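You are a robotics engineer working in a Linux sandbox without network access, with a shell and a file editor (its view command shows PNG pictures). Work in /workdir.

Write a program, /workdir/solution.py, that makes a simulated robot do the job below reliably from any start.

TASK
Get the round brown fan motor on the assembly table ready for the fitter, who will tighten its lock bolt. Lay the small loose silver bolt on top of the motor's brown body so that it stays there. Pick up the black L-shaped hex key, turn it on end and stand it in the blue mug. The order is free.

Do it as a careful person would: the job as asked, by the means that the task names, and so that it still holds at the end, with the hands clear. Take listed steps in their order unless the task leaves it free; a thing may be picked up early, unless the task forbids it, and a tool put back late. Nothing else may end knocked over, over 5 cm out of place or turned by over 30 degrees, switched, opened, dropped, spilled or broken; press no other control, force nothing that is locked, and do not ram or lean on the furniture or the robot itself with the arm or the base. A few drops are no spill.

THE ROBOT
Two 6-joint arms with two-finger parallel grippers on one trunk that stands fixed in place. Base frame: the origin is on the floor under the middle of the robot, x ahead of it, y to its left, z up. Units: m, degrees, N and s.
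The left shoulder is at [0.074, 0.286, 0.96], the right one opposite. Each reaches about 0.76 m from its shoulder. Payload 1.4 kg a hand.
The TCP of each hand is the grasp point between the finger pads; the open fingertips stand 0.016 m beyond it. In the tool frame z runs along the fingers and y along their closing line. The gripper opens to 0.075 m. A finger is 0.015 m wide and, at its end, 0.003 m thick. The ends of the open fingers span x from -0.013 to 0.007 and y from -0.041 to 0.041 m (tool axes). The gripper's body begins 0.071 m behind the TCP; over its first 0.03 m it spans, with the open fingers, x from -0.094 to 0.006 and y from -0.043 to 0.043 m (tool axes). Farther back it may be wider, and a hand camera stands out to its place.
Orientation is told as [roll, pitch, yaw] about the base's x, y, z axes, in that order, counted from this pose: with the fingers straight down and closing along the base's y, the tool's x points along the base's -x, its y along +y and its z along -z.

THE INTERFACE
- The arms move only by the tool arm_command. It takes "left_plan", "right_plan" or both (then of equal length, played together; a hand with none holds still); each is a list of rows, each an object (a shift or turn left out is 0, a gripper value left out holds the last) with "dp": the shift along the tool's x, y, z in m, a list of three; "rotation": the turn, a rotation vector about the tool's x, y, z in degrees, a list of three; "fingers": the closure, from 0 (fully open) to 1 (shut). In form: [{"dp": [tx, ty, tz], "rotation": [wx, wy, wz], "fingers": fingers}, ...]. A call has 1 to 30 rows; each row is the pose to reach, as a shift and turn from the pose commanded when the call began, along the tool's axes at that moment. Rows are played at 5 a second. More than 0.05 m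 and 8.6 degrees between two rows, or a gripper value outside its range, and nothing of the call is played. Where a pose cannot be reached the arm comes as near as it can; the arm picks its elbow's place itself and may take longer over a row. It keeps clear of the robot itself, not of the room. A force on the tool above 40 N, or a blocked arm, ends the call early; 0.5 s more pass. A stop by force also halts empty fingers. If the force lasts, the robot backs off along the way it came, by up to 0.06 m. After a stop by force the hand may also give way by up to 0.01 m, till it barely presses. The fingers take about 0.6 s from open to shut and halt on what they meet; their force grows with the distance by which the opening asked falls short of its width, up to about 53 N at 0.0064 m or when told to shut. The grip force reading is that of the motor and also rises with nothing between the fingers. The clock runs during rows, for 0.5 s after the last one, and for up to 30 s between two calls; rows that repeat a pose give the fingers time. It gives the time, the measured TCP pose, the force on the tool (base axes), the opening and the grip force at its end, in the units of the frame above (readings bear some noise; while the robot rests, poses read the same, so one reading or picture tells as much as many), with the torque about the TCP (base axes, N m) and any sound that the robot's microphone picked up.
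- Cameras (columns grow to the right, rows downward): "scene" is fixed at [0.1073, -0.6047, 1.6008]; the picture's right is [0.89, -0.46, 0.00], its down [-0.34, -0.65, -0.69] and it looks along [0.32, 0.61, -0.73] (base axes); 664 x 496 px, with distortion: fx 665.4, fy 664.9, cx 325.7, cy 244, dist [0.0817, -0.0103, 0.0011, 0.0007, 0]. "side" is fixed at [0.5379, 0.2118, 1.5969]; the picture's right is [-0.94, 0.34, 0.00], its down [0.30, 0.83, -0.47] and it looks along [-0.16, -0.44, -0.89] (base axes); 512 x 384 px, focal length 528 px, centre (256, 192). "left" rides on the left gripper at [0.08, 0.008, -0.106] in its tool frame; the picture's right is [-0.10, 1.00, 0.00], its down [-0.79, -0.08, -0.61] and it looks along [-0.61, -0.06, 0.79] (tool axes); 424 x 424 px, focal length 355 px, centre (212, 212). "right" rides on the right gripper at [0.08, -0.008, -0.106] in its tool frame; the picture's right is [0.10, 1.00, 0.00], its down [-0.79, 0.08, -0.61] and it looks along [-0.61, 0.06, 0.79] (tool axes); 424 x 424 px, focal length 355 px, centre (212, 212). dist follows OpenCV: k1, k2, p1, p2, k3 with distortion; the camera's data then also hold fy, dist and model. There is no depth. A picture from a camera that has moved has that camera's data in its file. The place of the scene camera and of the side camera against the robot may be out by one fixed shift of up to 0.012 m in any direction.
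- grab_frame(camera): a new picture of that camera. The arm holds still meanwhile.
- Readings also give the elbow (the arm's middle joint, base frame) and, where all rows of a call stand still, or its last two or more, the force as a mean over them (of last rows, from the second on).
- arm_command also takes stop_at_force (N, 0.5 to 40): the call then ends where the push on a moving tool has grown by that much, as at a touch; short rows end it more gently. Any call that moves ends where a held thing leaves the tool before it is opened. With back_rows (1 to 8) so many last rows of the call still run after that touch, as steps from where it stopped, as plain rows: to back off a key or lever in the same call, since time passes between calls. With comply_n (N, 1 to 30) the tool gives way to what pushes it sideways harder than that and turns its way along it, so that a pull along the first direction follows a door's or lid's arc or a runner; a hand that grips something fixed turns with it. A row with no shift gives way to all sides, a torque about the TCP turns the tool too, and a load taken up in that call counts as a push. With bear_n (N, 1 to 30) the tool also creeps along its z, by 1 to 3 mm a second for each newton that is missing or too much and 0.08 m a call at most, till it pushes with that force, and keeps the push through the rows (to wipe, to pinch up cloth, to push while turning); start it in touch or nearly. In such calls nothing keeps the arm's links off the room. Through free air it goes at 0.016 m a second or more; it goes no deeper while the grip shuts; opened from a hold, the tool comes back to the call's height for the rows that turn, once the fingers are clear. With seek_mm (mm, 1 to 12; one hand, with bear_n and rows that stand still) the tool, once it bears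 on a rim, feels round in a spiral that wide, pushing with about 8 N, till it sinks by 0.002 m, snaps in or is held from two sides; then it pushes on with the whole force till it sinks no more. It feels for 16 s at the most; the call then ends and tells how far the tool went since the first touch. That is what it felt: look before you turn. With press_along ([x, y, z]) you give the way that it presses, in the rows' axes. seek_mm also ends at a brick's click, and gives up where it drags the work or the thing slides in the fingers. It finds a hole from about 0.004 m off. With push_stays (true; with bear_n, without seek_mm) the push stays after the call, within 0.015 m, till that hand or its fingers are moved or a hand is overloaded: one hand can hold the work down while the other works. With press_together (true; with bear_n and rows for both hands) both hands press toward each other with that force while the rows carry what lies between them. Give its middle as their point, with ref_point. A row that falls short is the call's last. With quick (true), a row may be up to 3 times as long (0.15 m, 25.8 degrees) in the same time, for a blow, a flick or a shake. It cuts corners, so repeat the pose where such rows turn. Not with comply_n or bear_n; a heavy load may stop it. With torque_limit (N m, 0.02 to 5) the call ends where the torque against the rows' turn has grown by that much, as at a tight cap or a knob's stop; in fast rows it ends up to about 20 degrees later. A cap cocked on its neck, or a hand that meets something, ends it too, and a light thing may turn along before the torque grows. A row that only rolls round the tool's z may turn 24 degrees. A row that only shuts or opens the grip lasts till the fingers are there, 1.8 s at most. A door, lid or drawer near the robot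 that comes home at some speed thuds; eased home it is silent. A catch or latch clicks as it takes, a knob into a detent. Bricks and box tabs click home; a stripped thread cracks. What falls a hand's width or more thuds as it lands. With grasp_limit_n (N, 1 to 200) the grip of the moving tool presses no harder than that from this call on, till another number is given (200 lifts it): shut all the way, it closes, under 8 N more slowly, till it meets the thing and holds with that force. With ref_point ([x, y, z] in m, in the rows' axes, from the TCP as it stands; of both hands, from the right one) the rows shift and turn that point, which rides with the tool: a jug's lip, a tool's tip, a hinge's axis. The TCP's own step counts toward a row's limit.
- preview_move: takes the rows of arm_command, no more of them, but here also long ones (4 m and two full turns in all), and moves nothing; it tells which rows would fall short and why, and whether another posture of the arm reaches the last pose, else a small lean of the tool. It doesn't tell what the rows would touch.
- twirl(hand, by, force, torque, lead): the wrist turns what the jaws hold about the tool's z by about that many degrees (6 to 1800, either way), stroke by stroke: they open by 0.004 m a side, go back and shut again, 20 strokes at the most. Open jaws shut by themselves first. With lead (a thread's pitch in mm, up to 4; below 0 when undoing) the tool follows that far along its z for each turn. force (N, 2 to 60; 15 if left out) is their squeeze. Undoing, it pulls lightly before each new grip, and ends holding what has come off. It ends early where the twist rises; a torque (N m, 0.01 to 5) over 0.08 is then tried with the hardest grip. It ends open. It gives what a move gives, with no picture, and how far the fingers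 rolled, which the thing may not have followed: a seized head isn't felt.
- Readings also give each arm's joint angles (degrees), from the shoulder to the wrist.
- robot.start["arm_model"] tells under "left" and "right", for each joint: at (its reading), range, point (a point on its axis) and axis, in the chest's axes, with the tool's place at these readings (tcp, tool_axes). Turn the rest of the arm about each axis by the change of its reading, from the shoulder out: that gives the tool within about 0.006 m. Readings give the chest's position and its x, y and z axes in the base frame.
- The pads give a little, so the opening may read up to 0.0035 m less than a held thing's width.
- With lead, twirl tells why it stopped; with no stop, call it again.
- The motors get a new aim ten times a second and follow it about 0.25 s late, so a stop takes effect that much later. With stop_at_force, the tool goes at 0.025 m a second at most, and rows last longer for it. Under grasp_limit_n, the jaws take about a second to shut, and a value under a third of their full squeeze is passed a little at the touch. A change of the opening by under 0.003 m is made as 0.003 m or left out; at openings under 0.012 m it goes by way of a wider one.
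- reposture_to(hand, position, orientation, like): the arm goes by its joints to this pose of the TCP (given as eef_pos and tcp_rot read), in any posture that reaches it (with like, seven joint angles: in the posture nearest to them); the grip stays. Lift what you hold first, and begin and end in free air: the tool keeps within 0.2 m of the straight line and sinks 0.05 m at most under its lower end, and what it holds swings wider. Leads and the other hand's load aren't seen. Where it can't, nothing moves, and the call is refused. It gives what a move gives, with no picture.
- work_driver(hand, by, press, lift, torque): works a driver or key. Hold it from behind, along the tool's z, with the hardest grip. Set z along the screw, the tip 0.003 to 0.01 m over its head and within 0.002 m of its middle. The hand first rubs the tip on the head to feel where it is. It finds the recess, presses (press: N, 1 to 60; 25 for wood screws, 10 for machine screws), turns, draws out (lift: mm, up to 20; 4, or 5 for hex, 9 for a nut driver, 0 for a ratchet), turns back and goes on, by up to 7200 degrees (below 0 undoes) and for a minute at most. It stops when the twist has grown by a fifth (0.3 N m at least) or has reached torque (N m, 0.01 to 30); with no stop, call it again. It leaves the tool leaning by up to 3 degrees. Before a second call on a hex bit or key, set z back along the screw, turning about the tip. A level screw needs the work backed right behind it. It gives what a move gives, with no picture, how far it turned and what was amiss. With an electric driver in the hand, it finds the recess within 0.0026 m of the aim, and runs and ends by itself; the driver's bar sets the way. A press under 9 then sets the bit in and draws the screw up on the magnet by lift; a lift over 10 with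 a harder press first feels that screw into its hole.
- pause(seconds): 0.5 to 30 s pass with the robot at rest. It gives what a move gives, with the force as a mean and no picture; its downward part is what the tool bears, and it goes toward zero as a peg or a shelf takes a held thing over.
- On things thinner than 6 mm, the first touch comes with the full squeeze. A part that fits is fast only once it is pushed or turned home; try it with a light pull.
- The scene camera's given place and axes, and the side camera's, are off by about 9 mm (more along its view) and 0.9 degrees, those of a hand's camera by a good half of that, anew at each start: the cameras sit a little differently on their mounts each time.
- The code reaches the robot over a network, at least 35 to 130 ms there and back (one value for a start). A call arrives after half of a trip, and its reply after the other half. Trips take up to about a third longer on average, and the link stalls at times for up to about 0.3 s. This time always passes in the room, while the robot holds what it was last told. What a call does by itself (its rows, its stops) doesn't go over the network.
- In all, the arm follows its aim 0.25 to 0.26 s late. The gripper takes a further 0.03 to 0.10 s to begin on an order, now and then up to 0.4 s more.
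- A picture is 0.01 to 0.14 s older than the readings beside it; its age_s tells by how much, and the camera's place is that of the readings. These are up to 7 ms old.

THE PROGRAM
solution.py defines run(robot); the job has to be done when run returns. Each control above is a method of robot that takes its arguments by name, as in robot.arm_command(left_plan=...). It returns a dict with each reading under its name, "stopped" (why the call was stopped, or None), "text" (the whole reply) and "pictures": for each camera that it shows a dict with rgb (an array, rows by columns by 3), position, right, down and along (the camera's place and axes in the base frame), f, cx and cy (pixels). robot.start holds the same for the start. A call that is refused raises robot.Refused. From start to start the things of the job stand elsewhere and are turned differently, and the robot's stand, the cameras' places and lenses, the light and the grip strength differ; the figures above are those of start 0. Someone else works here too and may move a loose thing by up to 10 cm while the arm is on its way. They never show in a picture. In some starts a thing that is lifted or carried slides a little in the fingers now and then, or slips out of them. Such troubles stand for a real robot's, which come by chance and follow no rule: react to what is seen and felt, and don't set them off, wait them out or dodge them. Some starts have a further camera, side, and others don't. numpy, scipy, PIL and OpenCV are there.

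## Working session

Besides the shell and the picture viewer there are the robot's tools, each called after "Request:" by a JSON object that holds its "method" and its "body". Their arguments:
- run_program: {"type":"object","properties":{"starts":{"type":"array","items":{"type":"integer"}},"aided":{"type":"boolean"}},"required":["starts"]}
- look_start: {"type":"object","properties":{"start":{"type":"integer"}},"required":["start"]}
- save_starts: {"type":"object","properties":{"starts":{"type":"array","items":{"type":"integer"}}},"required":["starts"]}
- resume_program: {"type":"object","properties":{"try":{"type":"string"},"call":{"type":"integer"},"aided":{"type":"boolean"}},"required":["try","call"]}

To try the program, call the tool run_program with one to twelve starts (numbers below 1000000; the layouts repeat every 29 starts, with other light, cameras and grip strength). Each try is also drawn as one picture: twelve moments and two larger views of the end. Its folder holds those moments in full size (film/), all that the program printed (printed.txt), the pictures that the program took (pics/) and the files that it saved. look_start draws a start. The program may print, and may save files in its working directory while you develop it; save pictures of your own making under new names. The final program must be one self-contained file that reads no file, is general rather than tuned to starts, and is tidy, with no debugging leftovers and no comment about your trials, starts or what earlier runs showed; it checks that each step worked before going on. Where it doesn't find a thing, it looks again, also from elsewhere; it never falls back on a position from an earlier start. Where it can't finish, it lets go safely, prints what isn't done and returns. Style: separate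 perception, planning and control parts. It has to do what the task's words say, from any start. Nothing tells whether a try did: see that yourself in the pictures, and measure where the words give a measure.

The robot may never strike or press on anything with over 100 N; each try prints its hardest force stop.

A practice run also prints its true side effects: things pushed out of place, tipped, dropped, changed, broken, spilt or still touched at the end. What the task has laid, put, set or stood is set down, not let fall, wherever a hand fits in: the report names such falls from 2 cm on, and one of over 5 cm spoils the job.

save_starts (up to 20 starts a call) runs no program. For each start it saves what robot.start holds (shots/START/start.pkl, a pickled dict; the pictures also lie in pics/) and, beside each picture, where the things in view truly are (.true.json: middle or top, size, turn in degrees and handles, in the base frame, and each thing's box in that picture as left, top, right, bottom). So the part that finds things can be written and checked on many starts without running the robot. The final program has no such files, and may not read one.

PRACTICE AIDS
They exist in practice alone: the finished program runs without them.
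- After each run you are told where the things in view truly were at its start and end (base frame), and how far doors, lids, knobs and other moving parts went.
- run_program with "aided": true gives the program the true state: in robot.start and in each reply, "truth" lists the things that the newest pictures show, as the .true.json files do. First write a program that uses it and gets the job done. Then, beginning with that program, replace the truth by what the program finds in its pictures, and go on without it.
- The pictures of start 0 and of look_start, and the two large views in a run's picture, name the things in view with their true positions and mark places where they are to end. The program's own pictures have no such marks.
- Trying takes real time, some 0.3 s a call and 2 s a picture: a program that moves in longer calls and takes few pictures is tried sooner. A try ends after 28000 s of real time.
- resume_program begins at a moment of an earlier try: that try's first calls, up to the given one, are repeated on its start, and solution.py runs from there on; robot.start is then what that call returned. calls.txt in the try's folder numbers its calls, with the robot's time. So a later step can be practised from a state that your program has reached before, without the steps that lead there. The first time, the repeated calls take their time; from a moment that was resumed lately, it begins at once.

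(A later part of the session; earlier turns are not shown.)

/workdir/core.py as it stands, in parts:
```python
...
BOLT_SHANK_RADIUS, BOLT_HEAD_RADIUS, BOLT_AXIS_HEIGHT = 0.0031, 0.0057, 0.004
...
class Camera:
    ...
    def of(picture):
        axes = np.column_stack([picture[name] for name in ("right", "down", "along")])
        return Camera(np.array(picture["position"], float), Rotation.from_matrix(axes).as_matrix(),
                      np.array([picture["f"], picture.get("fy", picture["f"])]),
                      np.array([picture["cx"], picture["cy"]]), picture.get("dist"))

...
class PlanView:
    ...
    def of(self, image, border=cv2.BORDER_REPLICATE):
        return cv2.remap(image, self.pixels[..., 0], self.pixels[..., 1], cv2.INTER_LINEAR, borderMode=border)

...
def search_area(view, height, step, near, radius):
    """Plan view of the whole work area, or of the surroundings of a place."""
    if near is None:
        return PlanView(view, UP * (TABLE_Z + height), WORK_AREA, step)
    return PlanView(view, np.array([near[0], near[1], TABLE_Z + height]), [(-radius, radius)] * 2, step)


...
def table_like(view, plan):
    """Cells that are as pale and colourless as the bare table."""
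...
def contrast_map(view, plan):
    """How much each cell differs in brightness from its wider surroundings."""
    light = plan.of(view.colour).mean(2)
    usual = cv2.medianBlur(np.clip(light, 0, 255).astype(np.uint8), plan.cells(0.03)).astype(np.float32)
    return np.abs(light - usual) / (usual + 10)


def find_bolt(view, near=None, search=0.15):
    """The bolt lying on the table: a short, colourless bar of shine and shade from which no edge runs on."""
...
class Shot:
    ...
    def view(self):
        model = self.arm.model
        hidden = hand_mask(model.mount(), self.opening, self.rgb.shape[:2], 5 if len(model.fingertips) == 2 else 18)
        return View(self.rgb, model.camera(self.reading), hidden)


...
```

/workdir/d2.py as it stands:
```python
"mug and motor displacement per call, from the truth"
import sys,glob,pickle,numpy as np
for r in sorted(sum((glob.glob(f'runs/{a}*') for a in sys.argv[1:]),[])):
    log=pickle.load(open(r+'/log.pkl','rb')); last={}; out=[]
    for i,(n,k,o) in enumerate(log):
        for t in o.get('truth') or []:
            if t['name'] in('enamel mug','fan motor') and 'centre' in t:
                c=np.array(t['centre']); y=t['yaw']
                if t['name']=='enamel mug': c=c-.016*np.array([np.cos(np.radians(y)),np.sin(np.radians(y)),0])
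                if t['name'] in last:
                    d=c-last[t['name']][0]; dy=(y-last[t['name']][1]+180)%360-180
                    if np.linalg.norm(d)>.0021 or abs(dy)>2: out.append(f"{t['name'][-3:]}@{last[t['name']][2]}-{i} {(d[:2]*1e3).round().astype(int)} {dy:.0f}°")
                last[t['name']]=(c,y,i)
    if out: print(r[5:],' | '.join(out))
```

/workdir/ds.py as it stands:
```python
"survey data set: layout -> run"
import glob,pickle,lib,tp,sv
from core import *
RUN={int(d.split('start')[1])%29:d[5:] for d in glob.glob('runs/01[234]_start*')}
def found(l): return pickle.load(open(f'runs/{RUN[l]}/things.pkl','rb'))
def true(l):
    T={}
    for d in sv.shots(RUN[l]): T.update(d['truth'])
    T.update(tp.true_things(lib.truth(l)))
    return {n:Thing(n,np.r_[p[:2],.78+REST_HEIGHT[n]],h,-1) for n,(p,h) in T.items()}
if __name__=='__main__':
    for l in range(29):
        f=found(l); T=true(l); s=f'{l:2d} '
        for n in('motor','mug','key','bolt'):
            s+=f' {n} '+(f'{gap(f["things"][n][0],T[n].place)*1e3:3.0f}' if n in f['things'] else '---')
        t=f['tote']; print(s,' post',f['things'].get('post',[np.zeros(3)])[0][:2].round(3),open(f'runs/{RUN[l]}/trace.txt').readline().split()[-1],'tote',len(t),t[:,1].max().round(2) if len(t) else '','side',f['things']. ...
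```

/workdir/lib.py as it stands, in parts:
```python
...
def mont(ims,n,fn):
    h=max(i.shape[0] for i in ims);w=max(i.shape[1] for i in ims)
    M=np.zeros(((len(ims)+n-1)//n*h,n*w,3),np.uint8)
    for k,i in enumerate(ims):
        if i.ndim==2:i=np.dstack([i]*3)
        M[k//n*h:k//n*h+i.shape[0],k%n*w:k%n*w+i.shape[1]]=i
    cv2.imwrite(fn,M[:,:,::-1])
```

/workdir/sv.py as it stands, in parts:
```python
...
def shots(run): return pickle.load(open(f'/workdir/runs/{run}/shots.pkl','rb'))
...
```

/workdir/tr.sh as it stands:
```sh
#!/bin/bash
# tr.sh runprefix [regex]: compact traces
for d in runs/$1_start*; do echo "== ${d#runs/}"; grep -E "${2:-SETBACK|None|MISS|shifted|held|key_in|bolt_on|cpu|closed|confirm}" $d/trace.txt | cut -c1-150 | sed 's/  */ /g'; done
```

```bash
cd /workdir && ./tr.sh 022 'key_in|bolt_on|closed.*key|MISS|SETBACK' ; python3 d2.py 022
```

```text
== 022_start290
32 closed right key 0.0044 rev 0 worth 0.19 (0.446 -0.040 0.796 y-0 l5)
60 key_in_mug 0.9 [[0.624, -0.018, 0.826], -162.0, 63, [0.783, 0.87]]
99 bolt_on_motor 1.0 [[0.533, -0.152, 0.839], -72.0, 5, [0.832, 0.846]]
== 022_start292
32 closed left key 0.0048 rev 1 worth 0.31 (0.396 0.258 0.796 y-22 l0)
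57 key_in_mug 1.0 [[0.585, 0.151, 0.82], -12.0, 77, [0.771, 0.87]]
97 bolt_on_motor 1.0 [[0.421, 0.041, 0.839], 131.0, 5, [0.832, 0.846]]
== 022_start293
27 SETBACK the key is no longer where it was
52 closed left key 0.0043 rev 0 worth 0.49 (0.341 0.105 0.797 y6 l30)
83 closed left key 0.0043 rev 0 worth 1.0 (0.339 0.105 0.797 y-139 l-8)
108 key_in_mug 0.98 [[0.494, 0.048, 0.831], 180.0, 79, [0.782, 0.88]]
149 bolt_on_motor 1.0 [[0.405, -0.173, 0.839], 106.0, 60, [0.83, 0.849]]
== 022_start294
33 closed right key 0.0042 rev 0 worth 1.0 (0.320 -0.070 0.797 y148 l-8)
60 key_in_mug 0.99 [[0.578, 0.137, 0.831], -129.0, 79, [0.783, 0.879]]
98 bolt_on_motor 1.0 [[0.595, -0.257, 0.839], 95.0, 5, [0.832, 0.846]]
== 022_start297
26 SETBACK the key is no longer where it was
48 closed left key 0.0048 rev 1 worth 0.69 (0.371 0.024 0.797 y-80 l-8)
75 key_in_mug 1.0 [[0.576, 0.183, 0.82], 27.0, 103, [0.77, 0.87]]
114 bolt_on_motor 1.0 [[0.56, -0.026, 0.839], 117.0, 5, [0.832, 0.846]]
== 022_start298
23 SETBACK the key is no longer where it was
51 closed right key 0.0044 rev 0 worth 1.0 (0.410 -0.086 0.796 y-10 l-8)
52 SETBACK the right arm was stopped: stopped in row 5 (right hand): the held thing left the tool; the commanded pose is now the measured one
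74 closed right key 0.0044 rev 0 worth 1.0 (0.403 -0.090 0.796 y-11 l-8)
101 key_in_mug 0.95 [[0.597, 0.14, 0.83], -132.0, 76, [0.783, 0.878]]
138 bolt_on_motor 1.0 [[0.449, -0.336, 0.839], 84.0, 5, [0.832, 0.846]]
== 022_start299
34 closed left key 0.0042 rev 0 worth 0.96 (0.316 -0.057 0.799 y-167 l-12)
62 key_in_mug 0.95 [[0.577, 0.082, 0.831], 148.0, 82, [0.783, 0.88]]
101 bolt_on_motor 1.0 [[0.551, -0.233, 0.839], 94.0, 5, [0.832, 0.846]]
== 022_start301
31 closed right key 0.0043 rev 0 worth 1.0 (0.372 -0.085 0.797 y-51 l-8)
61 key_in_mug 0.99 [[0.501, 0.176, 0.831], -126.0, 80, [0.783, 0.879]]
98 bolt_on_motor 1.0 [[0.55, -0.093, 0.839], -67.0, 5, [0.832, 0.846]]
== 022_start302
33 closed right key 0.0044 rev 0 worth 1.0 (0.320 0.030 0.797 y112 l-8)
59 key_in_mug 0.94 [[0.537, 0.0, 0.831], -138.0, 79, [0.783, 0.879]]
96 bolt_on_motor 1.0 [[0.438, -0.204, 0.839], -76.0, 5, [0.832, 0.846]]
== 022_start304
38 closed left key 0.0046 rev 1 worth 0.9 (0.384 0.208 0.797 y6 l10)
70 closed left key 0.0043 rev 0 worth 0.94 (0.412 0.115 0.797 y-60 l-8)
98 key_in_mug 0.96 [[0.586, 0.143, 0.829], 174.0, 73, [0.783, 0.876]]
138 bolt_on_motor 1.0 [[0.51, -0.132, 0.839], 109.0, 5, [0.832, 0.846]]
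== 022_start305
32 closed right key 0.0041 rev 0 worth 0.76 (0.382 -0.127 0.796 y-92 l-29)
59 key_in_mug 0.92 [[0.406, 0.113, 0.831], -122.0, 78, [0.783, 0.878]]
98 bolt_on_motor 1.0 [[0.503, -0.187, 0.839], 102.0, 5, [0.832, 0.846]]
== 022_start307
38 closed left key 0.0043 rev 0 worth 0.12 (0.476 0.063 0.797 y-35 l8)
66 key_in_mug 1.0 [[0.607, 0.174, 0.826], 167.0, 61, [0.783, 0.868]]
105 bolt_on_motor 1.0 [[0.583, -0.001, 0.839], -60.0, 5, [0.832, 0.846]]
022_start290 tor@13-14 [80 41] -2°
022_start292 tor@14-15 [49 34] -1°
```

View /workdir/runs/022_start292/film.png

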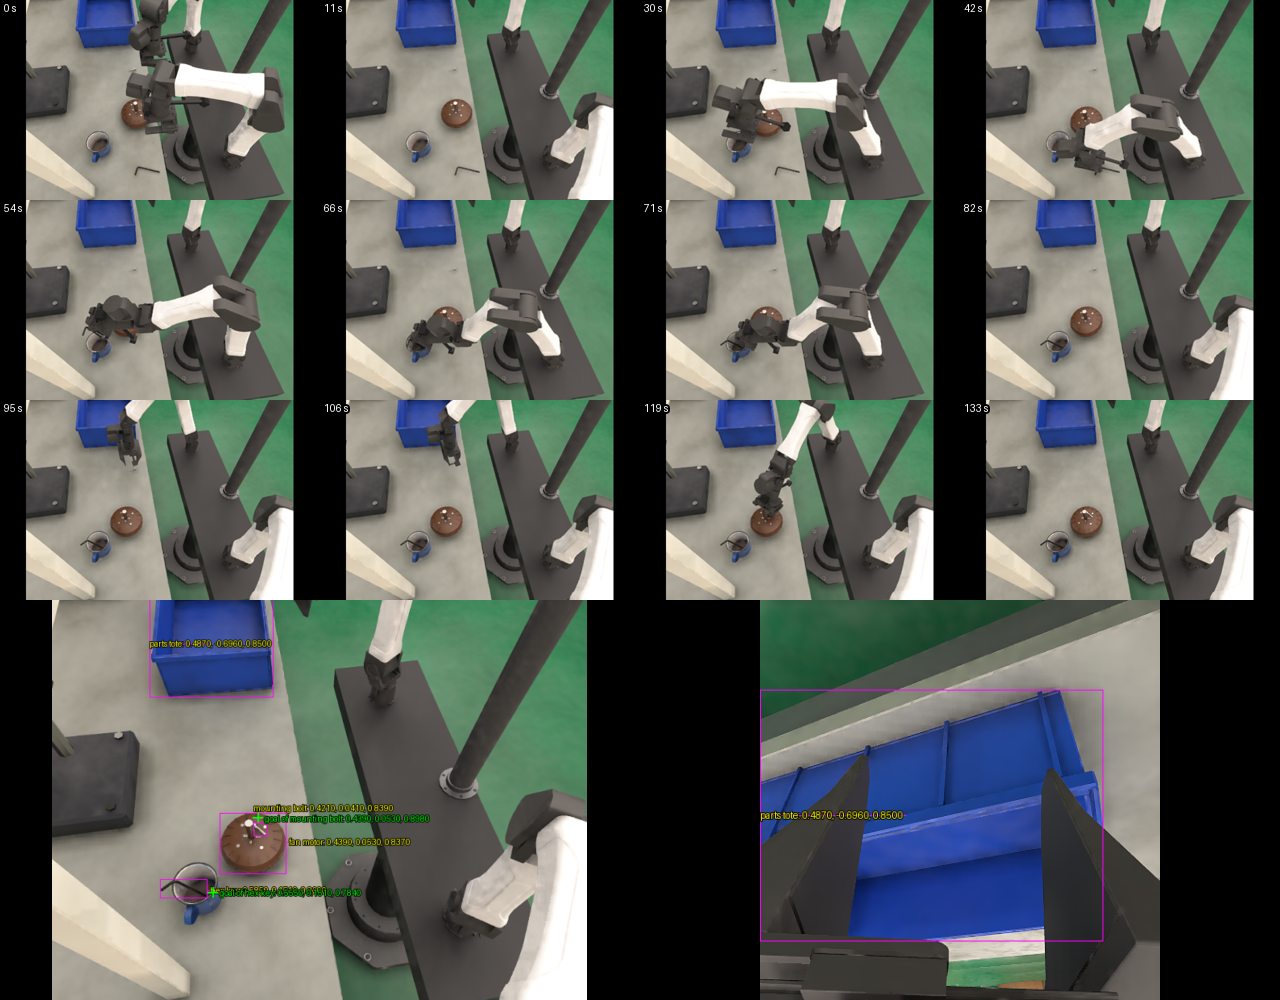

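Request:
{"method": "run_program", "body": {"starts": [308,309,310,312,313,315,316,317,318,303,295,306], "aided": true}}

```text
start 308: the program ran to its end; ended at 175 s after 142 calls; force stops 0; side effects: none; picture: runs/023_start308/film.png
truly, at the start (base frame, m): mounting bolt middle [0.358, -0.098, 0.784], turned -64.0 degrees; fan motor middle [0.542, -0.034, 0.837], turned -146.0 degrees; hex key middle [0.319, 0.248, 0.782], turned -61.0 degrees; mug top [0.468, 0.179, 0.784], turned -82.0 degrees; enamel mug middle [0.47, 0.164, 0.82], turned -82.0 degrees
truly, at the end (base frame, m): mounting bolt middle [0.523, -0.044, 0.839], turned -62.0 degrees; fan motor middle [0.542, -0.034, 0.837], turned -146.0 degrees; hex key middle [0.51, 0.18, 0.827], turned -10.0 degrees; mug top [0.468, 0.179, 0.784], turned -83.0 degrees; bale of parts middle [0.466, 0.567, 0.871], turned -93.0 degrees; parts tote middle [0.469, -0.7, 0.85], turned -91.0 degrees
Setback: the key is no longer where it was

start 309: the program ran to its end; ended at 367 s after 273 calls; force stops 0; side effects: none; picture: runs/023_start309/film.png
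truly, at the start (base frame, m): mounting bolt middle [0.378, -0.245, 0.784], turned 18.0 degrees; fan motor middle [0.641, -0.006, 0.837], turned -109.0 degrees; hex key middle [0.457, 0.15, 0.782], turned 91.0 degrees; enamel mug middle [0.573, 0.2, 0.82], turned -102.0 degrees; parts tote middle [0.537, -0.704, 0.85], turned -91.0 degrees
truly, at the end (base frame, m): mounting bolt middle [0.378, -0.245, 0.784], turned 18.0 degrees; fan motor middle [0.641, -0.006, 0.837], turned -109.0 degrees; hex key middle [0.591, 0.225, 0.831], turned -80.0 degrees; bale of parts middle [0.566, 0.517, 0.871], turned -93.0 degrees; parts tote middle [0.537, -0.704, 0.85], turned -91.0 degrees
Setback: the bolt was not found
Setback: the bolt was not found
Setback: the bolt was not found
Setback: the bolt was not found
Not done: lay the bolt on the motor

start 310: the program ran to its end; ended at 180 s after 119 calls; force stops 0; side effects: none; picture: runs/023_start310/film.png
truly, at the start (base frame, m): mounting bolt middle [0.445, -0.222, 0.784], turned 35.0 degrees; fan motor middle [0.536, -0.011, 0.837], turned 98.0 degrees; hex key middle [0.347, 0.076, 0.782], turned 41.0 degrees; mug top [0.598, 0.149, 0.784], turned 172.0 degrees; enamel mug middle [0.583, 0.151, 0.82], turned 172.0 degrees
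truly, at the end (base frame, m): mounting bolt middle [0.518, -0.019, 0.839], turned 121.0 degrees; fan motor middle [0.536, -0.011, 0.837], turned 98.0 degrees; hex key middle [0.613, 0.158, 0.832], turned -86.0 degrees; mug top [0.598, 0.149, 0.784], turned 172.0 degrees; bale of parts middle [0.516, 0.517, 0.871], turned -93.0 degrees; parts tote middle [0.487, -0.708, 0.85], turned -91.0 degrees
Setback: the key is no longer where it was

start 312: the program ran to its end; ended at 133 s after 100 calls; force stops 0; side effects: none; picture: runs/023_start312/film.png
truly, at the start (base frame, m): mounting bolt middle [0.499, -0.198, 0.784], turned 120.0 degrees; fan motor middle [0.553, -0.052, 0.837], turned 81.0 degrees; hex key middle [0.453, 0.131, 0.782], turned -57.0 degrees; enamel mug middle [0.522, 0.255, 0.82], turned 167.0 degrees
truly, at the end (base frame, m): mounting bolt middle [0.534, -0.061, 0.839], turned 117.0 degrees; fan motor middle [0.553, -0.052, 0.837], turned 81.0 degrees; hex key middle [0.562, 0.272, 0.827], turned 18.0 degrees; bale of parts middle [0.516, 0.567, 0.871], turned -93.0 degrees

start 313: the program ran to its end; ended at 139 s after 103 calls; force stops 0; side effects: none; picture: runs/023_start313/film.png
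truly, at the start (base frame, m): mounting bolt middle [0.373, -0.339, 0.784], turned 169.0 degrees; fan motor middle [0.375, -0.148, 0.837], turned 162.0 degrees; hex key middle [0.362, 0.139, 0.782], turned -84.0 degrees; mug top [0.542, 0.139, 0.784], turned 69.0 degrees; enamel mug middle [0.547, 0.153, 0.82], turned 69.0 degrees
truly, at the end (base frame, m): mounting bolt middle [0.356, -0.157, 0.839], turned 115.0 degrees; fan motor middle [0.375, -0.148, 0.837], turned 162.0 degrees; hex key middle [0.565, 0.133, 0.831], turned 167.0 degrees; mug top [0.542, 0.139, 0.784], turned 69.0 degrees; bale of parts middle [0.466, 0.567, 0.871], turned -93.0 degrees; parts tote middle [0.437, -0.838, 0.85], turned -91.0 degrees

start 315: the program ran to its end; ended at 212 s after 144 calls; force stops 0; side effects: none; picture: runs/023_start315/film.png
truly, at the start (base frame, m): mounting bolt middle [0.383, -0.232, 0.784], turned 7.0 degrees; fan motor middle [0.661, -0.133, 0.837], turned -61.0 degrees; hex key middle [0.546, 0.086, 0.782], turned 58.0 degrees; mug top [0.665, 0.102, 0.784], turned -29.0 degrees; enamel mug middle [0.678, 0.095, 0.82], turned -29.0 degrees
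truly, at the end (base frame, m): mounting bolt middle [0.641, -0.139, 0.839], turned 109.0 degrees; fan motor middle [0.661, -0.133, 0.837], turned -61.0 degrees; hex key middle [0.69, 0.097, 0.831], turned -155.0 degrees; mug top [0.665, 0.102, 0.784], turned -29.0 degrees; bale of parts middle [0.566, 0.517, 0.871], turned -93.0 degrees

start 316: the program ran to its end; ended at 235 s after 174 calls; force stops 0; side effects: none; picture: runs/023_start316/film.png
truly, at the start (base frame, m): mounting bolt middle [0.56, -0.266, 0.784], turned -116.0 degrees; fan motor middle [0.62, -0.022, 0.837], turned 13.0 degrees; hex key middle [0.492, 0.144, 0.782], turned 86.0 degrees; mug top [0.662, 0.24, 0.784], turned 0.0 degrees; enamel mug middle [0.677, 0.24, 0.82], turned 0.0 degrees
truly, at the end (base frame, m): mounting bolt middle [0.603, -0.029, 0.839], turned -65.0 degrees; fan motor middle [0.62, -0.022, 0.837], turned 13.0 degrees; hex key middle [0.68, 0.247, 0.829], turned -132.0 degrees; mug top [0.662, 0.24, 0.784], turned 0.0 degrees; bale of parts middle [0.516, 0.617, 0.871], turned -93.0 degrees
Setback: the left arm was stopped: stopped in row 8 (left hand): the held thing left the tool; the commanded pose is now the measured one

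start 317: the program ran to its end; ended at 136 s after 100 calls; force stops 0; side effects: none; picture: runs/023_start317/film.png
truly, at the start (base frame, m): mounting bolt middle [0.419, -0.167, 0.784], turned 91.0 degrees; fan motor middle [0.489, 0.024, 0.837], turned -83.0 degrees; hex key middle [0.357, 0.182, 0.782], turned -81.0 degrees; enamel mug middle [0.513, 0.197, 0.82], turned -177.0 degrees; parts tote middle [0.452, -0.7, 0.85], turned -91.0 degrees
truly, at the end (base frame, m): mounting bolt middle [0.471, 0.012, 0.839], turned 127.0 degrees; fan motor middle [0.489, 0.024, 0.837], turned -83.0 degrees; hex key middle [0.55, 0.196, 0.83], turned 172.0 degrees; bale of parts middle [0.516, 0.567, 0.871], turned -93.0 degrees; parts tote middle [0.452, -0.7, 0.85], turned -91.0 degrees

start 318: the program ran to its end; ended at 165 s after 126 calls; force stops 0; side effects: none; picture: runs/023_start318/film.png
truly, at the start (base frame, m): mounting bolt middle [0.456, -0.296, 0.784], turned -115.0 degrees; fan motor middle [0.597, -0.126, 0.837], turned -143.0 degrees; hex key middle [0.443, 0.004, 0.782], turned -77.0 degrees; mug top [0.431, 0.166, 0.784], turned 128.0 degrees; enamel mug middle [0.422, 0.178, 0.82], turned 128.0 degrees
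truly, at the end (base frame, m): mounting bolt middle [0.578, -0.133, 0.839], turned -71.0 degrees; fan motor middle [0.597, -0.126, 0.837], turned -143.0 degrees; hex key middle [0.444, 0.207, 0.828], turned 58.0 degrees; mug top [0.431, 0.166, 0.784], turned 128.0 degrees; bale of parts middle [0.516, 0.617, 0.871], turned -93.0 degrees
Setback: the key is no longer where it was

start 303: the program ran to its end; ended at 181 s after 136 calls; force stops 0; side effects: none; picture: runs/023_start303/film.png
truly, at the start (base frame, m): mounting bolt middle [0.517, -0.125, 0.784], turned -50.0 degrees; fan motor middle [0.56, 0.02, 0.837], turned -85.0 degrees; hex key middle [0.403, 0.174, 0.782], turned -154.0 degrees; enamel mug middle [0.558, 0.2, 0.82], turned 6.0 degrees; parts tote middle [0.554, -0.7, 0.85], turned -91.0 degrees
truly, at the end (base frame, m): mounting bolt middle [0.539, 0.004, 0.839], turned -56.0 degrees; fan motor middle [0.56, 0.02, 0.837], turned -85.0 degrees; hex key middle [0.573, 0.214, 0.822], turned 77.0 degrees; mug top [0.543, 0.199, 0.784], turned 6.0 degrees; bale of parts middle [0.466, 0.567, 0.871], turned -93.0 degrees; parts tote middle [0.554, -0.7, 0.85], turned -91.0 degrees

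start 295: the program ran to its end; ended at 183 s after 137 calls; force stops 0; side effects: none; picture: runs/023_start295/film.png
truly, at the start (base frame, m): mounting bolt middle [0.423, -0.317, 0.784], turned 128.0 degrees; fan motor middle [0.571, -0.126, 0.837], turned -74.0 degrees; hex key middle [0.421, -0.016, 0.782], turned -90.0 degrees; mug top [0.645, 0.13, 0.784], turned -95.0 degrees; parts tote middle [0.537, -0.731, 0.85], turned -91.0 degrees; enamel mug middle [0.644, 0.115, 0.82], turned -95.0 degrees
truly, at the end (base frame, m): mounting bolt middle [0.542, -0.189, 0.839], turned 102.0 degrees; fan motor middle [0.563, -0.185, 0.837], turned -75.0 degrees; hex key middle [0.669, 0.125, 0.831], turned 174.0 degrees; bale of parts middle [0.566, 0.617, 0.871], turned -93.0 degrees; parts tote middle [0.537, -0.731, 0.85], turned -91.0 degrees

start 306: the program ran to its end; ended at 208 s after 148 calls; force stops 0; side effects: none; picture: runs/023_start306/film.png
truly, at the start (base frame, m): mounting bolt middle [0.585, -0.236, 0.784], turned 97.0 degrees; fan motor middle [0.667, -0.037, 0.837], turned -94.0 degrees; hex key middle [0.488, 0.117, 0.782], turned 23.0 degrees; mug top [0.667, 0.176, 0.784], turned -54.0 degrees
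truly, at the end (base frame, m): mounting bolt middle [0.647, -0.045, 0.839], turned 110.0 degrees; fan motor middle [0.667, -0.037, 0.837], turned -94.0 degrees; hex key middle [0.69, 0.177, 0.83], turned -160.0 degrees; mug top [0.667, 0.176, 0.784], turned -54.0 degrees; bale of parts middle [0.566, 0.567, 0.871], turned -93.0 degrees
```

```bash
cd /workdir; cut -c1-140 runs/023_start309/trace.txt | head -60; cat sv.py; ls runs/023_start309/pics | head -20
```

```text
14 post [0.652 0.224 0.78 ] h0 s1.05
14 survey 
     motor [ 0.644 -0.001  0.782] h0 s0.87 err[3. 5. 2.] 
     mug [0.579 0.22  0.78 ] h0 s1.00 err[3. 5. 0.] 
     key [0.474 0.198 0.783] h-87 s1.00 err[3. 3. 1.] 
     bolt [ 0.367 -0.249  0.784] h17 s0.41 err[-11.  -4.   0.] 
     post [0.652 0.224 0.78 ] h0 s1.05 tote 111 -0.45499999999999985
19 glance left mug [0.576 0.213 0.782] h0 s0.96 err[-1. -3.  2.] (0.495 0.205 0.961 y11 l20) mis50 n3 t2
21 glance left key [0.472 0.192 0.783] h-89 s1.00 err[ 1. -3.  1.] (0.423 0.173 0.919 y-19 l9) mis55 n3 t2
21 post [0.652 0.216 0.78 ] h0 s1.09
23 glance left key [0.472 0.192 0.783] h-89 s1.00 err[ 0. -3.  1.] (0.474 0.155 0.901 y-89 l-4) mis56 n3 t2
26 lower (0.473 0.109 0.796 y-89 l-8) miss [ 2.6 -2.5 37.3]
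27 confirm key [0.472 0.193 0.783] h-89 s1.00 err[ 1. -2.  1.] shift [0.2 0.7 0. ]
31 lower (0.473 0.110 0.796 y-89 l-8) miss [1.4 0.7 7. ]
33 feel True miss [ 3.1 -0.7  1.7] F [ 0.2 -0.4  4.8] w 0.0265
34 confirm key [0.472 0.193 0.783] h-89 s1.00 err[ 1. -2.  1.] shift [0.3 0.  0. ]
34 along 0.6 key
35 closed left key 0.0042 rev 0 worth 0.76 (0.474 0.109 0.797 y-89 l-8)
39 glance left mug [0.575 0.21  0.782] h0 s0.80 err[-1. -5.  2.] (0.522 0.182 0.926 y30 l35) mis58 n3 t2
43 lower (0.567 0.221 0.873 y30 l70) miss [-1.9  0.8 90.8]
46 feel False miss [-2.2  0.9 48.4] F [ 0.3 -0.1  2.1] w 0.0042
47 lower (0.567 0.221 0.873 y30 l70) miss [-0.5 -0.3 30.1]
49 lower (0.574 0.225 0.873 y30 l70) miss [ 2.1  0.3 13.7]
52 feel True miss [10.7 -1.9 -2.1] F [-0.7 -0.5  2.8] w 0.0042
53 wall True [25. 25. 25.] [25. 25. 25.] [[0.599, 0.213, 0.831], -137.0, 81, [0.783, 0.879]]
62 glance left mug [0.577 0.214 0.78 ] h0 s0.88 err[ 0. -2.  0.] (0.517 0.189 0.962 y21 l21) mis60 n3 t2
62 key_in_mug 0.97 [[0.591, 0.225, 0.831], -80.0, 84, [0.781, 0.882]]
66 glance right motor [ 0.644 -0.008  0.78 ] h0 s0.91 err[ 3. -2. -0.] (0.537 -0.067 0.952 y27 l34) mis63 n3 t2
68 glance right bolt None (0.339 -0.252 0.897 y10 l10) mis63 n3 t2
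75 glance right bolt None (0.344 -0.256 0.903 y9 l10) mis63 n3 t2
77 glance right bolt None (0.323 -0.257 0.895 y10 l9) mis63 n3 t2
79 glance right bolt None (0.330 -0.314 0.900 y-3 l10) mis63 n3 t2
81 glance right bolt None (0.341 -0.176 0.902 y24 l11) mis63 n3 t2
83 glance right bolt None (0.462 -0.319 0.903 y-2 l10) mis63 n3 t2
85 glance right bolt None (0.468 -0.173 0.898 y17 l10) mis63 n3 t2
88 glance right bolt None (0.318 -0.451 0.975 y-30 l6) mis63 n3 t2
91 glance right bolt None (0.345 -0.023 0.903 y44 l10) mis63 n3 t2
94 glance right bolt None (0.429 -0.452 0.965 y-22 l10) mis63 n3 t2
97 glance right bolt None (0.574 -0.318 0.897 y-2 l20) mis63 n3 t2
99 glance right bolt None (0.562 -0.179 0.877 y14 l24) mis63 n3 t2
101 glance right bolt None (0.465 -0.024 0.907 y35 l17) mis63 n3 t2
103 glance right bolt None (0.482 -0.435 1.003 y-18 l20) mis63 n3 t2
105 glance right bolt None (0.561 -0.036 0.889 y27 l30) mis63 n3 t2
107 glance right bolt None (0.338 0.111 0.885 y56 l20) mis63 n3 t2
109 glance right bolt None (0.448 0.107 0.885 y46 l30) mis63 n3 t2
111 glance right bolt None (0.532 0.079 0.882 y39 l39) mis63 n3 t2
113 glance right bolt None (0.333 0.242 0.871 y63 l42) mis63 n3 t2
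115 glance right bolt None (0.419 0.205 0.865 y55 l44) mis63 n3 t2
117 glance right bolt None (0.475 0.144 0.910 y47 l45) mis63 n3 t2
117 SETBACK the bolt was not found
123 glance right bolt None (0.343 -0.253 0.904 y9 l11) mis63 n3 t2
125 glance right bolt None (0.322 -0.258 0.897 y9 l9) mis63 n3 t2
127 glance right bolt None (0.333 -0.321 0.902 y-4 l11) mis63 n3 t2
129 glance right bolt None (0.338 -0.176 0.901 y24 l10) mis63 n3 t2
132 glance right bolt None (0.318 -0.453 0.971 y-30 l5) mis63 n3 t2
135 glance right bolt None (0.343 -0.029 0.899 y43 l11) mis63 n3 t2
137 glance right bolt None (0.469 -0.313 0.905 y-2 l10) mis63 n3 t2
139 glance right bolt None (0.463 -0.173 0.898 y17 l10) mis63 n3 t2
142 glance right bolt None (0.428 -0.453 0.965 y-22 l10) mis63 n3 t2
145 glance right bolt None (0.460 -0.028 0.906 y34 l15) mis63 n3 t2
"sv.py ncols scale filter runs... : montage of kept shots with found marks"
import sys,pickle,lib,cv2,re
from core import *
def shots(run): return pickle.load(open(f'/workdir/runs/{run}/shots.pkl','rb'))
def view(d): return View(d['rgb'],Camera(*d['cam']),hand_mask(Camera(*d['mount']),d['opening'],(424,424),5))
def draw(im,cam,name,place,h):
    if name=='bolt': P=bolt_outline(cam,place,h)[0]
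    elif name=='key': P=place+np.linspace(0,KEY_LONG,8)[:,None]*level(h)
    elif name in('motor','bolt_on_motor'): P=np.r_[ring(.0718,.032,24),ring(.008,.115,8)]+place
    else: P=np.r_[ring(RIM_RADIUS,RIM_HEIGHT,24),ring(.039,.002,12)]+place
    for u in cam.project(P): cv2.circle(im,tuple(np.rint(u).astype(int)),1,(255,0,0) if name in('key','bolt') else (0,255,0),-1)
if __name__=='__main__':
    ims=[]; sc=float(sys.argv[2])
    for run in sys.argv[4:]:
        for d in shots(run):
            if not re.search(sys.argv[3],d['name']+str(d['i'])): continue
            im=d['rgb'].copy()
            if d['found']: draw(im,Camera(*d['cam']),d['name'],*d['found'][:2])
            im=cv2.resize(im,None,fx=sc,fy=sc,interpolation=cv2.INTER_AREA)
            cv2.putText(im,f"{run.split('start')[1]}:{d['i']} {d['name'][:6]} {d.get('evidence',d['found'][2] if d['found'] else 0):.2f}",(3,14),0,.5,(255,255,0),1); ims.append(im)
    lib.mont(ims,int(sys.argv[1]),'/workdir/view/a.png')
000_left.json
000_left.png
000_right.json
000_right.png
000_scene.json
000_scene.png
000_side.json
000_side.png
003_left.json
003_left.png
006_left.json
006_left.png
008_left.json
008_left.png
011_left.json
011_left.png
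015_right.json
015_right.png
017_right.json
017_right.png
```

View /workdir/runs/023_start309/film.png

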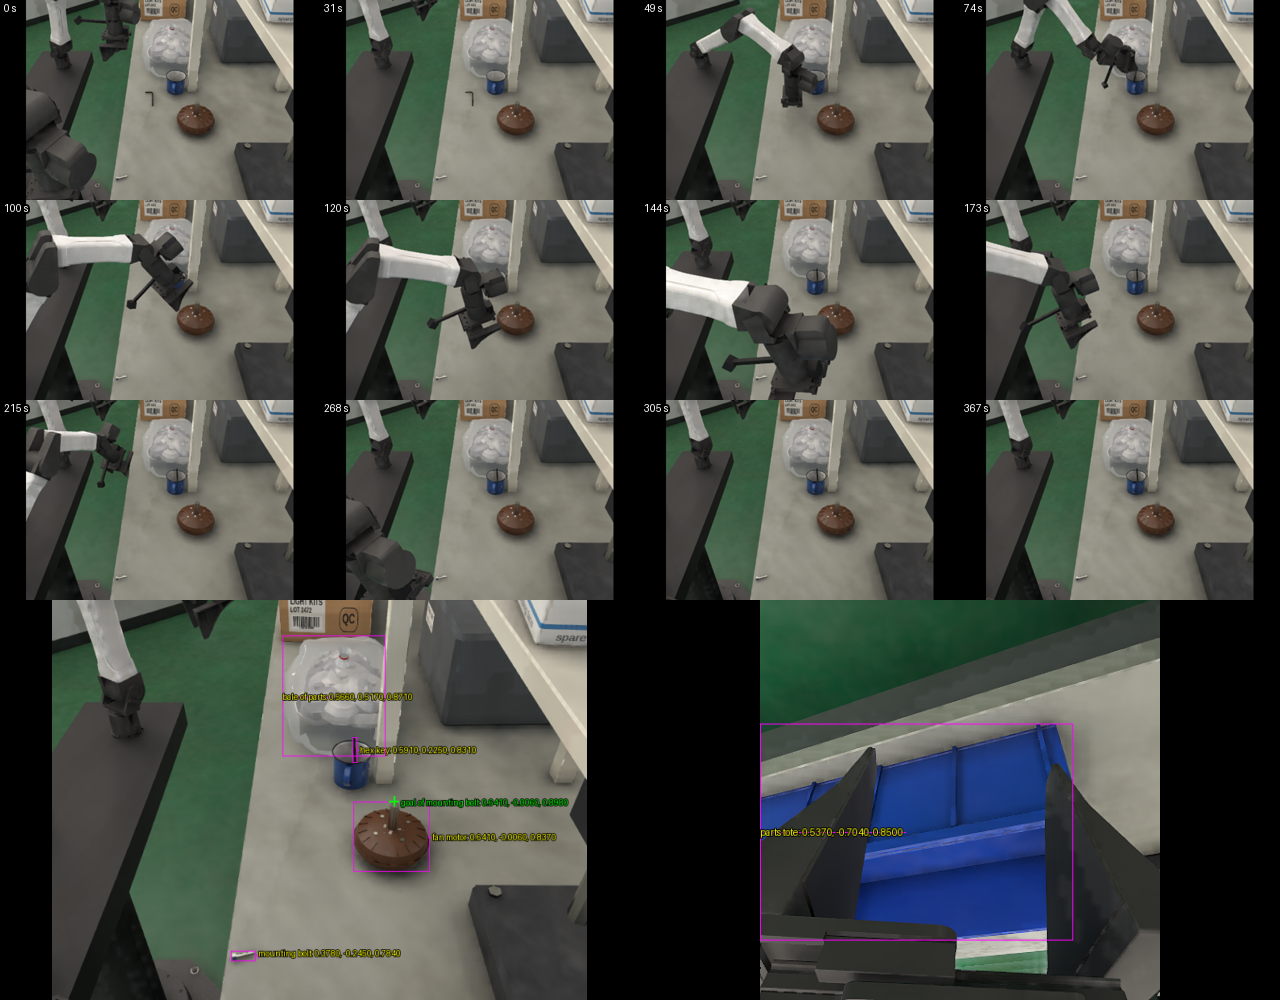

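```bash
cd /workdir && python3 sv.py 4 0.8 '^bolt(68|75|77|79|81|123|125|127)$' 023_start309; cat bf3.py; ls runs | grep -E 'start(19|48|77|106|135|164|193|222|251|280|309)$'
```

```text
from ds import *
ims=[]; fs=[]
def go(v,rgb,T,tag,tol):
    t=find_bolt(v); vis=v.at(v.free,T+ring(.025,0,8)).min()>.99
    hit=t and gap(t.place,T)<tol
    if t and not hit: fs.append((round(t.score,2),tag))
    if (hit and t.score<.62) or (vis and not hit and 's' not in tag):
        u=v.camera.project(t.place if hit else T); im=cv2.getRectSubPix(rgb,(70,70),tuple(map(float,u))); im=cv2.resize(im,(140,140)); cv2.putText(im,f'{tag} {t.score if hit else 0:.2f}',(2,12),0,.4,(255,255,0),1); ims.append(im)
for l in range(29):
    T=true(l)['bolt']; st=pickle.load(open(f'runs/{RUN[l]}/log.pkl','rb'))[0][2]
    for i,d in enumerate(sv.shots(RUN[l])): go(sv.view(d),d['rgb'],T.place,f'{l}{d["hand"][0]}{i}',.09)
    for c,p in st['pictures'].items():
        if c in('scene','side'): go(View(p['rgb'],Camera.of(p)),p['rgb'],T.place,f'{l}{c[:2]}',.06)
for r in glob.glob('runs/009*')+glob.glob('runs/010*'):
    for d in sv.shots(r[5:]):
        if d['name']=='bolt' and 'bolt' in d['truth']: go(sv.view(d),d['rgb'],d['truth']['bolt'][0],'n'+r[14:]+':'+str(d['i']),.04)
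print(sorted(fs)[::-1][:8]); lib.mont(ims[:36],9,'view/a.png')
013_start135
018_start193
023_start309
```

View /workdir/view/a.png

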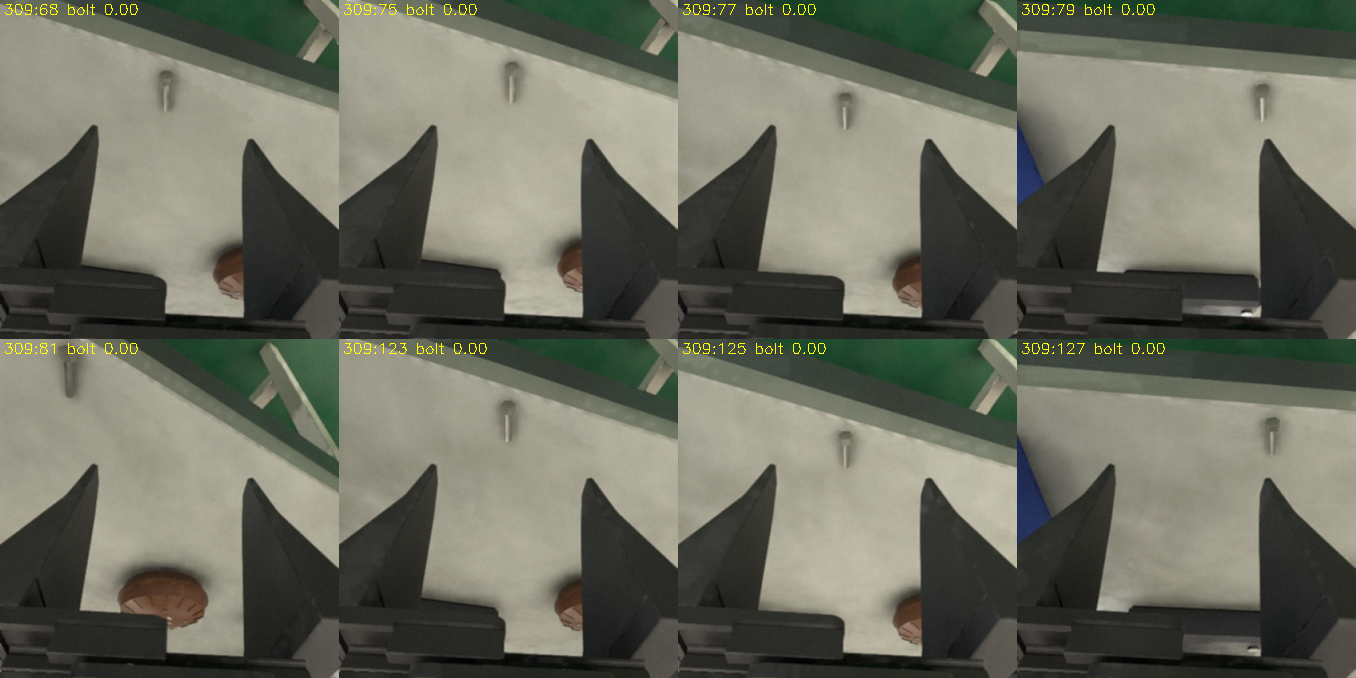

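```bash
cd /workdir && cat ds.py; cat > bd.py <<'EOF'
import sv,sys,lib
from core import *
def parts(view,near,search=.16):
    plan = search_area(view, BOLT_AXIS_HEIGHT, 0.0015, near, search)
    contrast = cv2.blur(contrast_map(view, plan), (3, 3)) * plan.free
    tint=plan.of(view.tinted)
    metal = np.clip((contrast - 0.04) / 0.14, 0, 1) * (tint < 0.22)
    tl=table_like(view, plan)
    table = np.where(plan.free, tl * np.clip((0.27 - contrast) / 0.2, 0, 1), 0.7)
    return plan,contrast,metal,table,tint
ims=[]
for d in sv.shots('023_start309'):
    if d['name']=='bolt' and d['i'] in (68,79,123):
        v=sv.view(d); T=d['truth']['bolt'][0]; t=find_bolt(v,d['near'],.16); print(d['i'],t and (t.place.round(3),round(t.score,2)))
        plan,c,m,tb,ti=parts(v,T,.06)
        row=[np.clip(plan.of(v.colour),0,255).astype(np.uint8)]+[cv2.cvtColor(np.clip(x*255,0,255).astype(np.uint8),cv2.COLOR_GRAY2RGB) for x in (c*3,m,tb,ti*3)]
        ims+=[cv2.resize(x,(243,243),interpolation=cv2.INTER_NEAREST) for x in row]
        print(' tint of table',np.median(ti).round(3), 'rgb',d['rgb'][200,200], v.colour[200,200].round())
lib.mont(ims,5,'view/a.png')
EOF
python3 bd.py
```

```text
"survey data set: layout -> run"
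import glob,pickle,lib,tp,sv
from core import *
RUN={int(d.split('start')[1])%29:d[5:] for d in glob.glob('runs/01[234]_start*')}
def found(l): return pickle.load(open(f'runs/{RUN[l]}/things.pkl','rb'))
def true(l):
    T={}
    for d in sv.shots(RUN[l]): T.update(d['truth'])
    T.update(tp.true_things(lib.truth(l)))
    return {n:Thing(n,np.r_[p[:2],.78+REST_HEIGHT[n]],h,-1) for n,(p,h) in T.items()}
if __name__=='__main__':
    for l in range(29):
        f=found(l); T=true(l); s=f'{l:2d} '
        for n in('motor','mug','key','bolt'):
            s+=f' {n} '+(f'{gap(f["things"][n][0],T[n].place)*1e3:3.0f}' if n in f['things'] else '---')
        t=f['tote']; print(s,' post',f['things'].get('post',[np.zeros(3)])[0][:2].round(3),open(f'runs/{RUN[l]}/trace.txt').readline().split()[-1],'tote',len(t),t[:,1].max().round(2) if len(t) else '','side',f['things'].get('key',[0,0,0])[2])
68 (array([ 0.375, -0.249,  0.784]), 0.28)
 tint of table 0.008 rgb [164 161 142] [157. 156. 154.]
79 (array([ 0.376, -0.25 ,  0.784]), 0.3)
 tint of table 0.009 rgb [151 147 129] [145. 142. 140.]
123 (array([ 0.376, -0.249,  0.784]), 0.5)
 tint of table 0.009 rgb [163 162 143] [156. 157. 156.]
```

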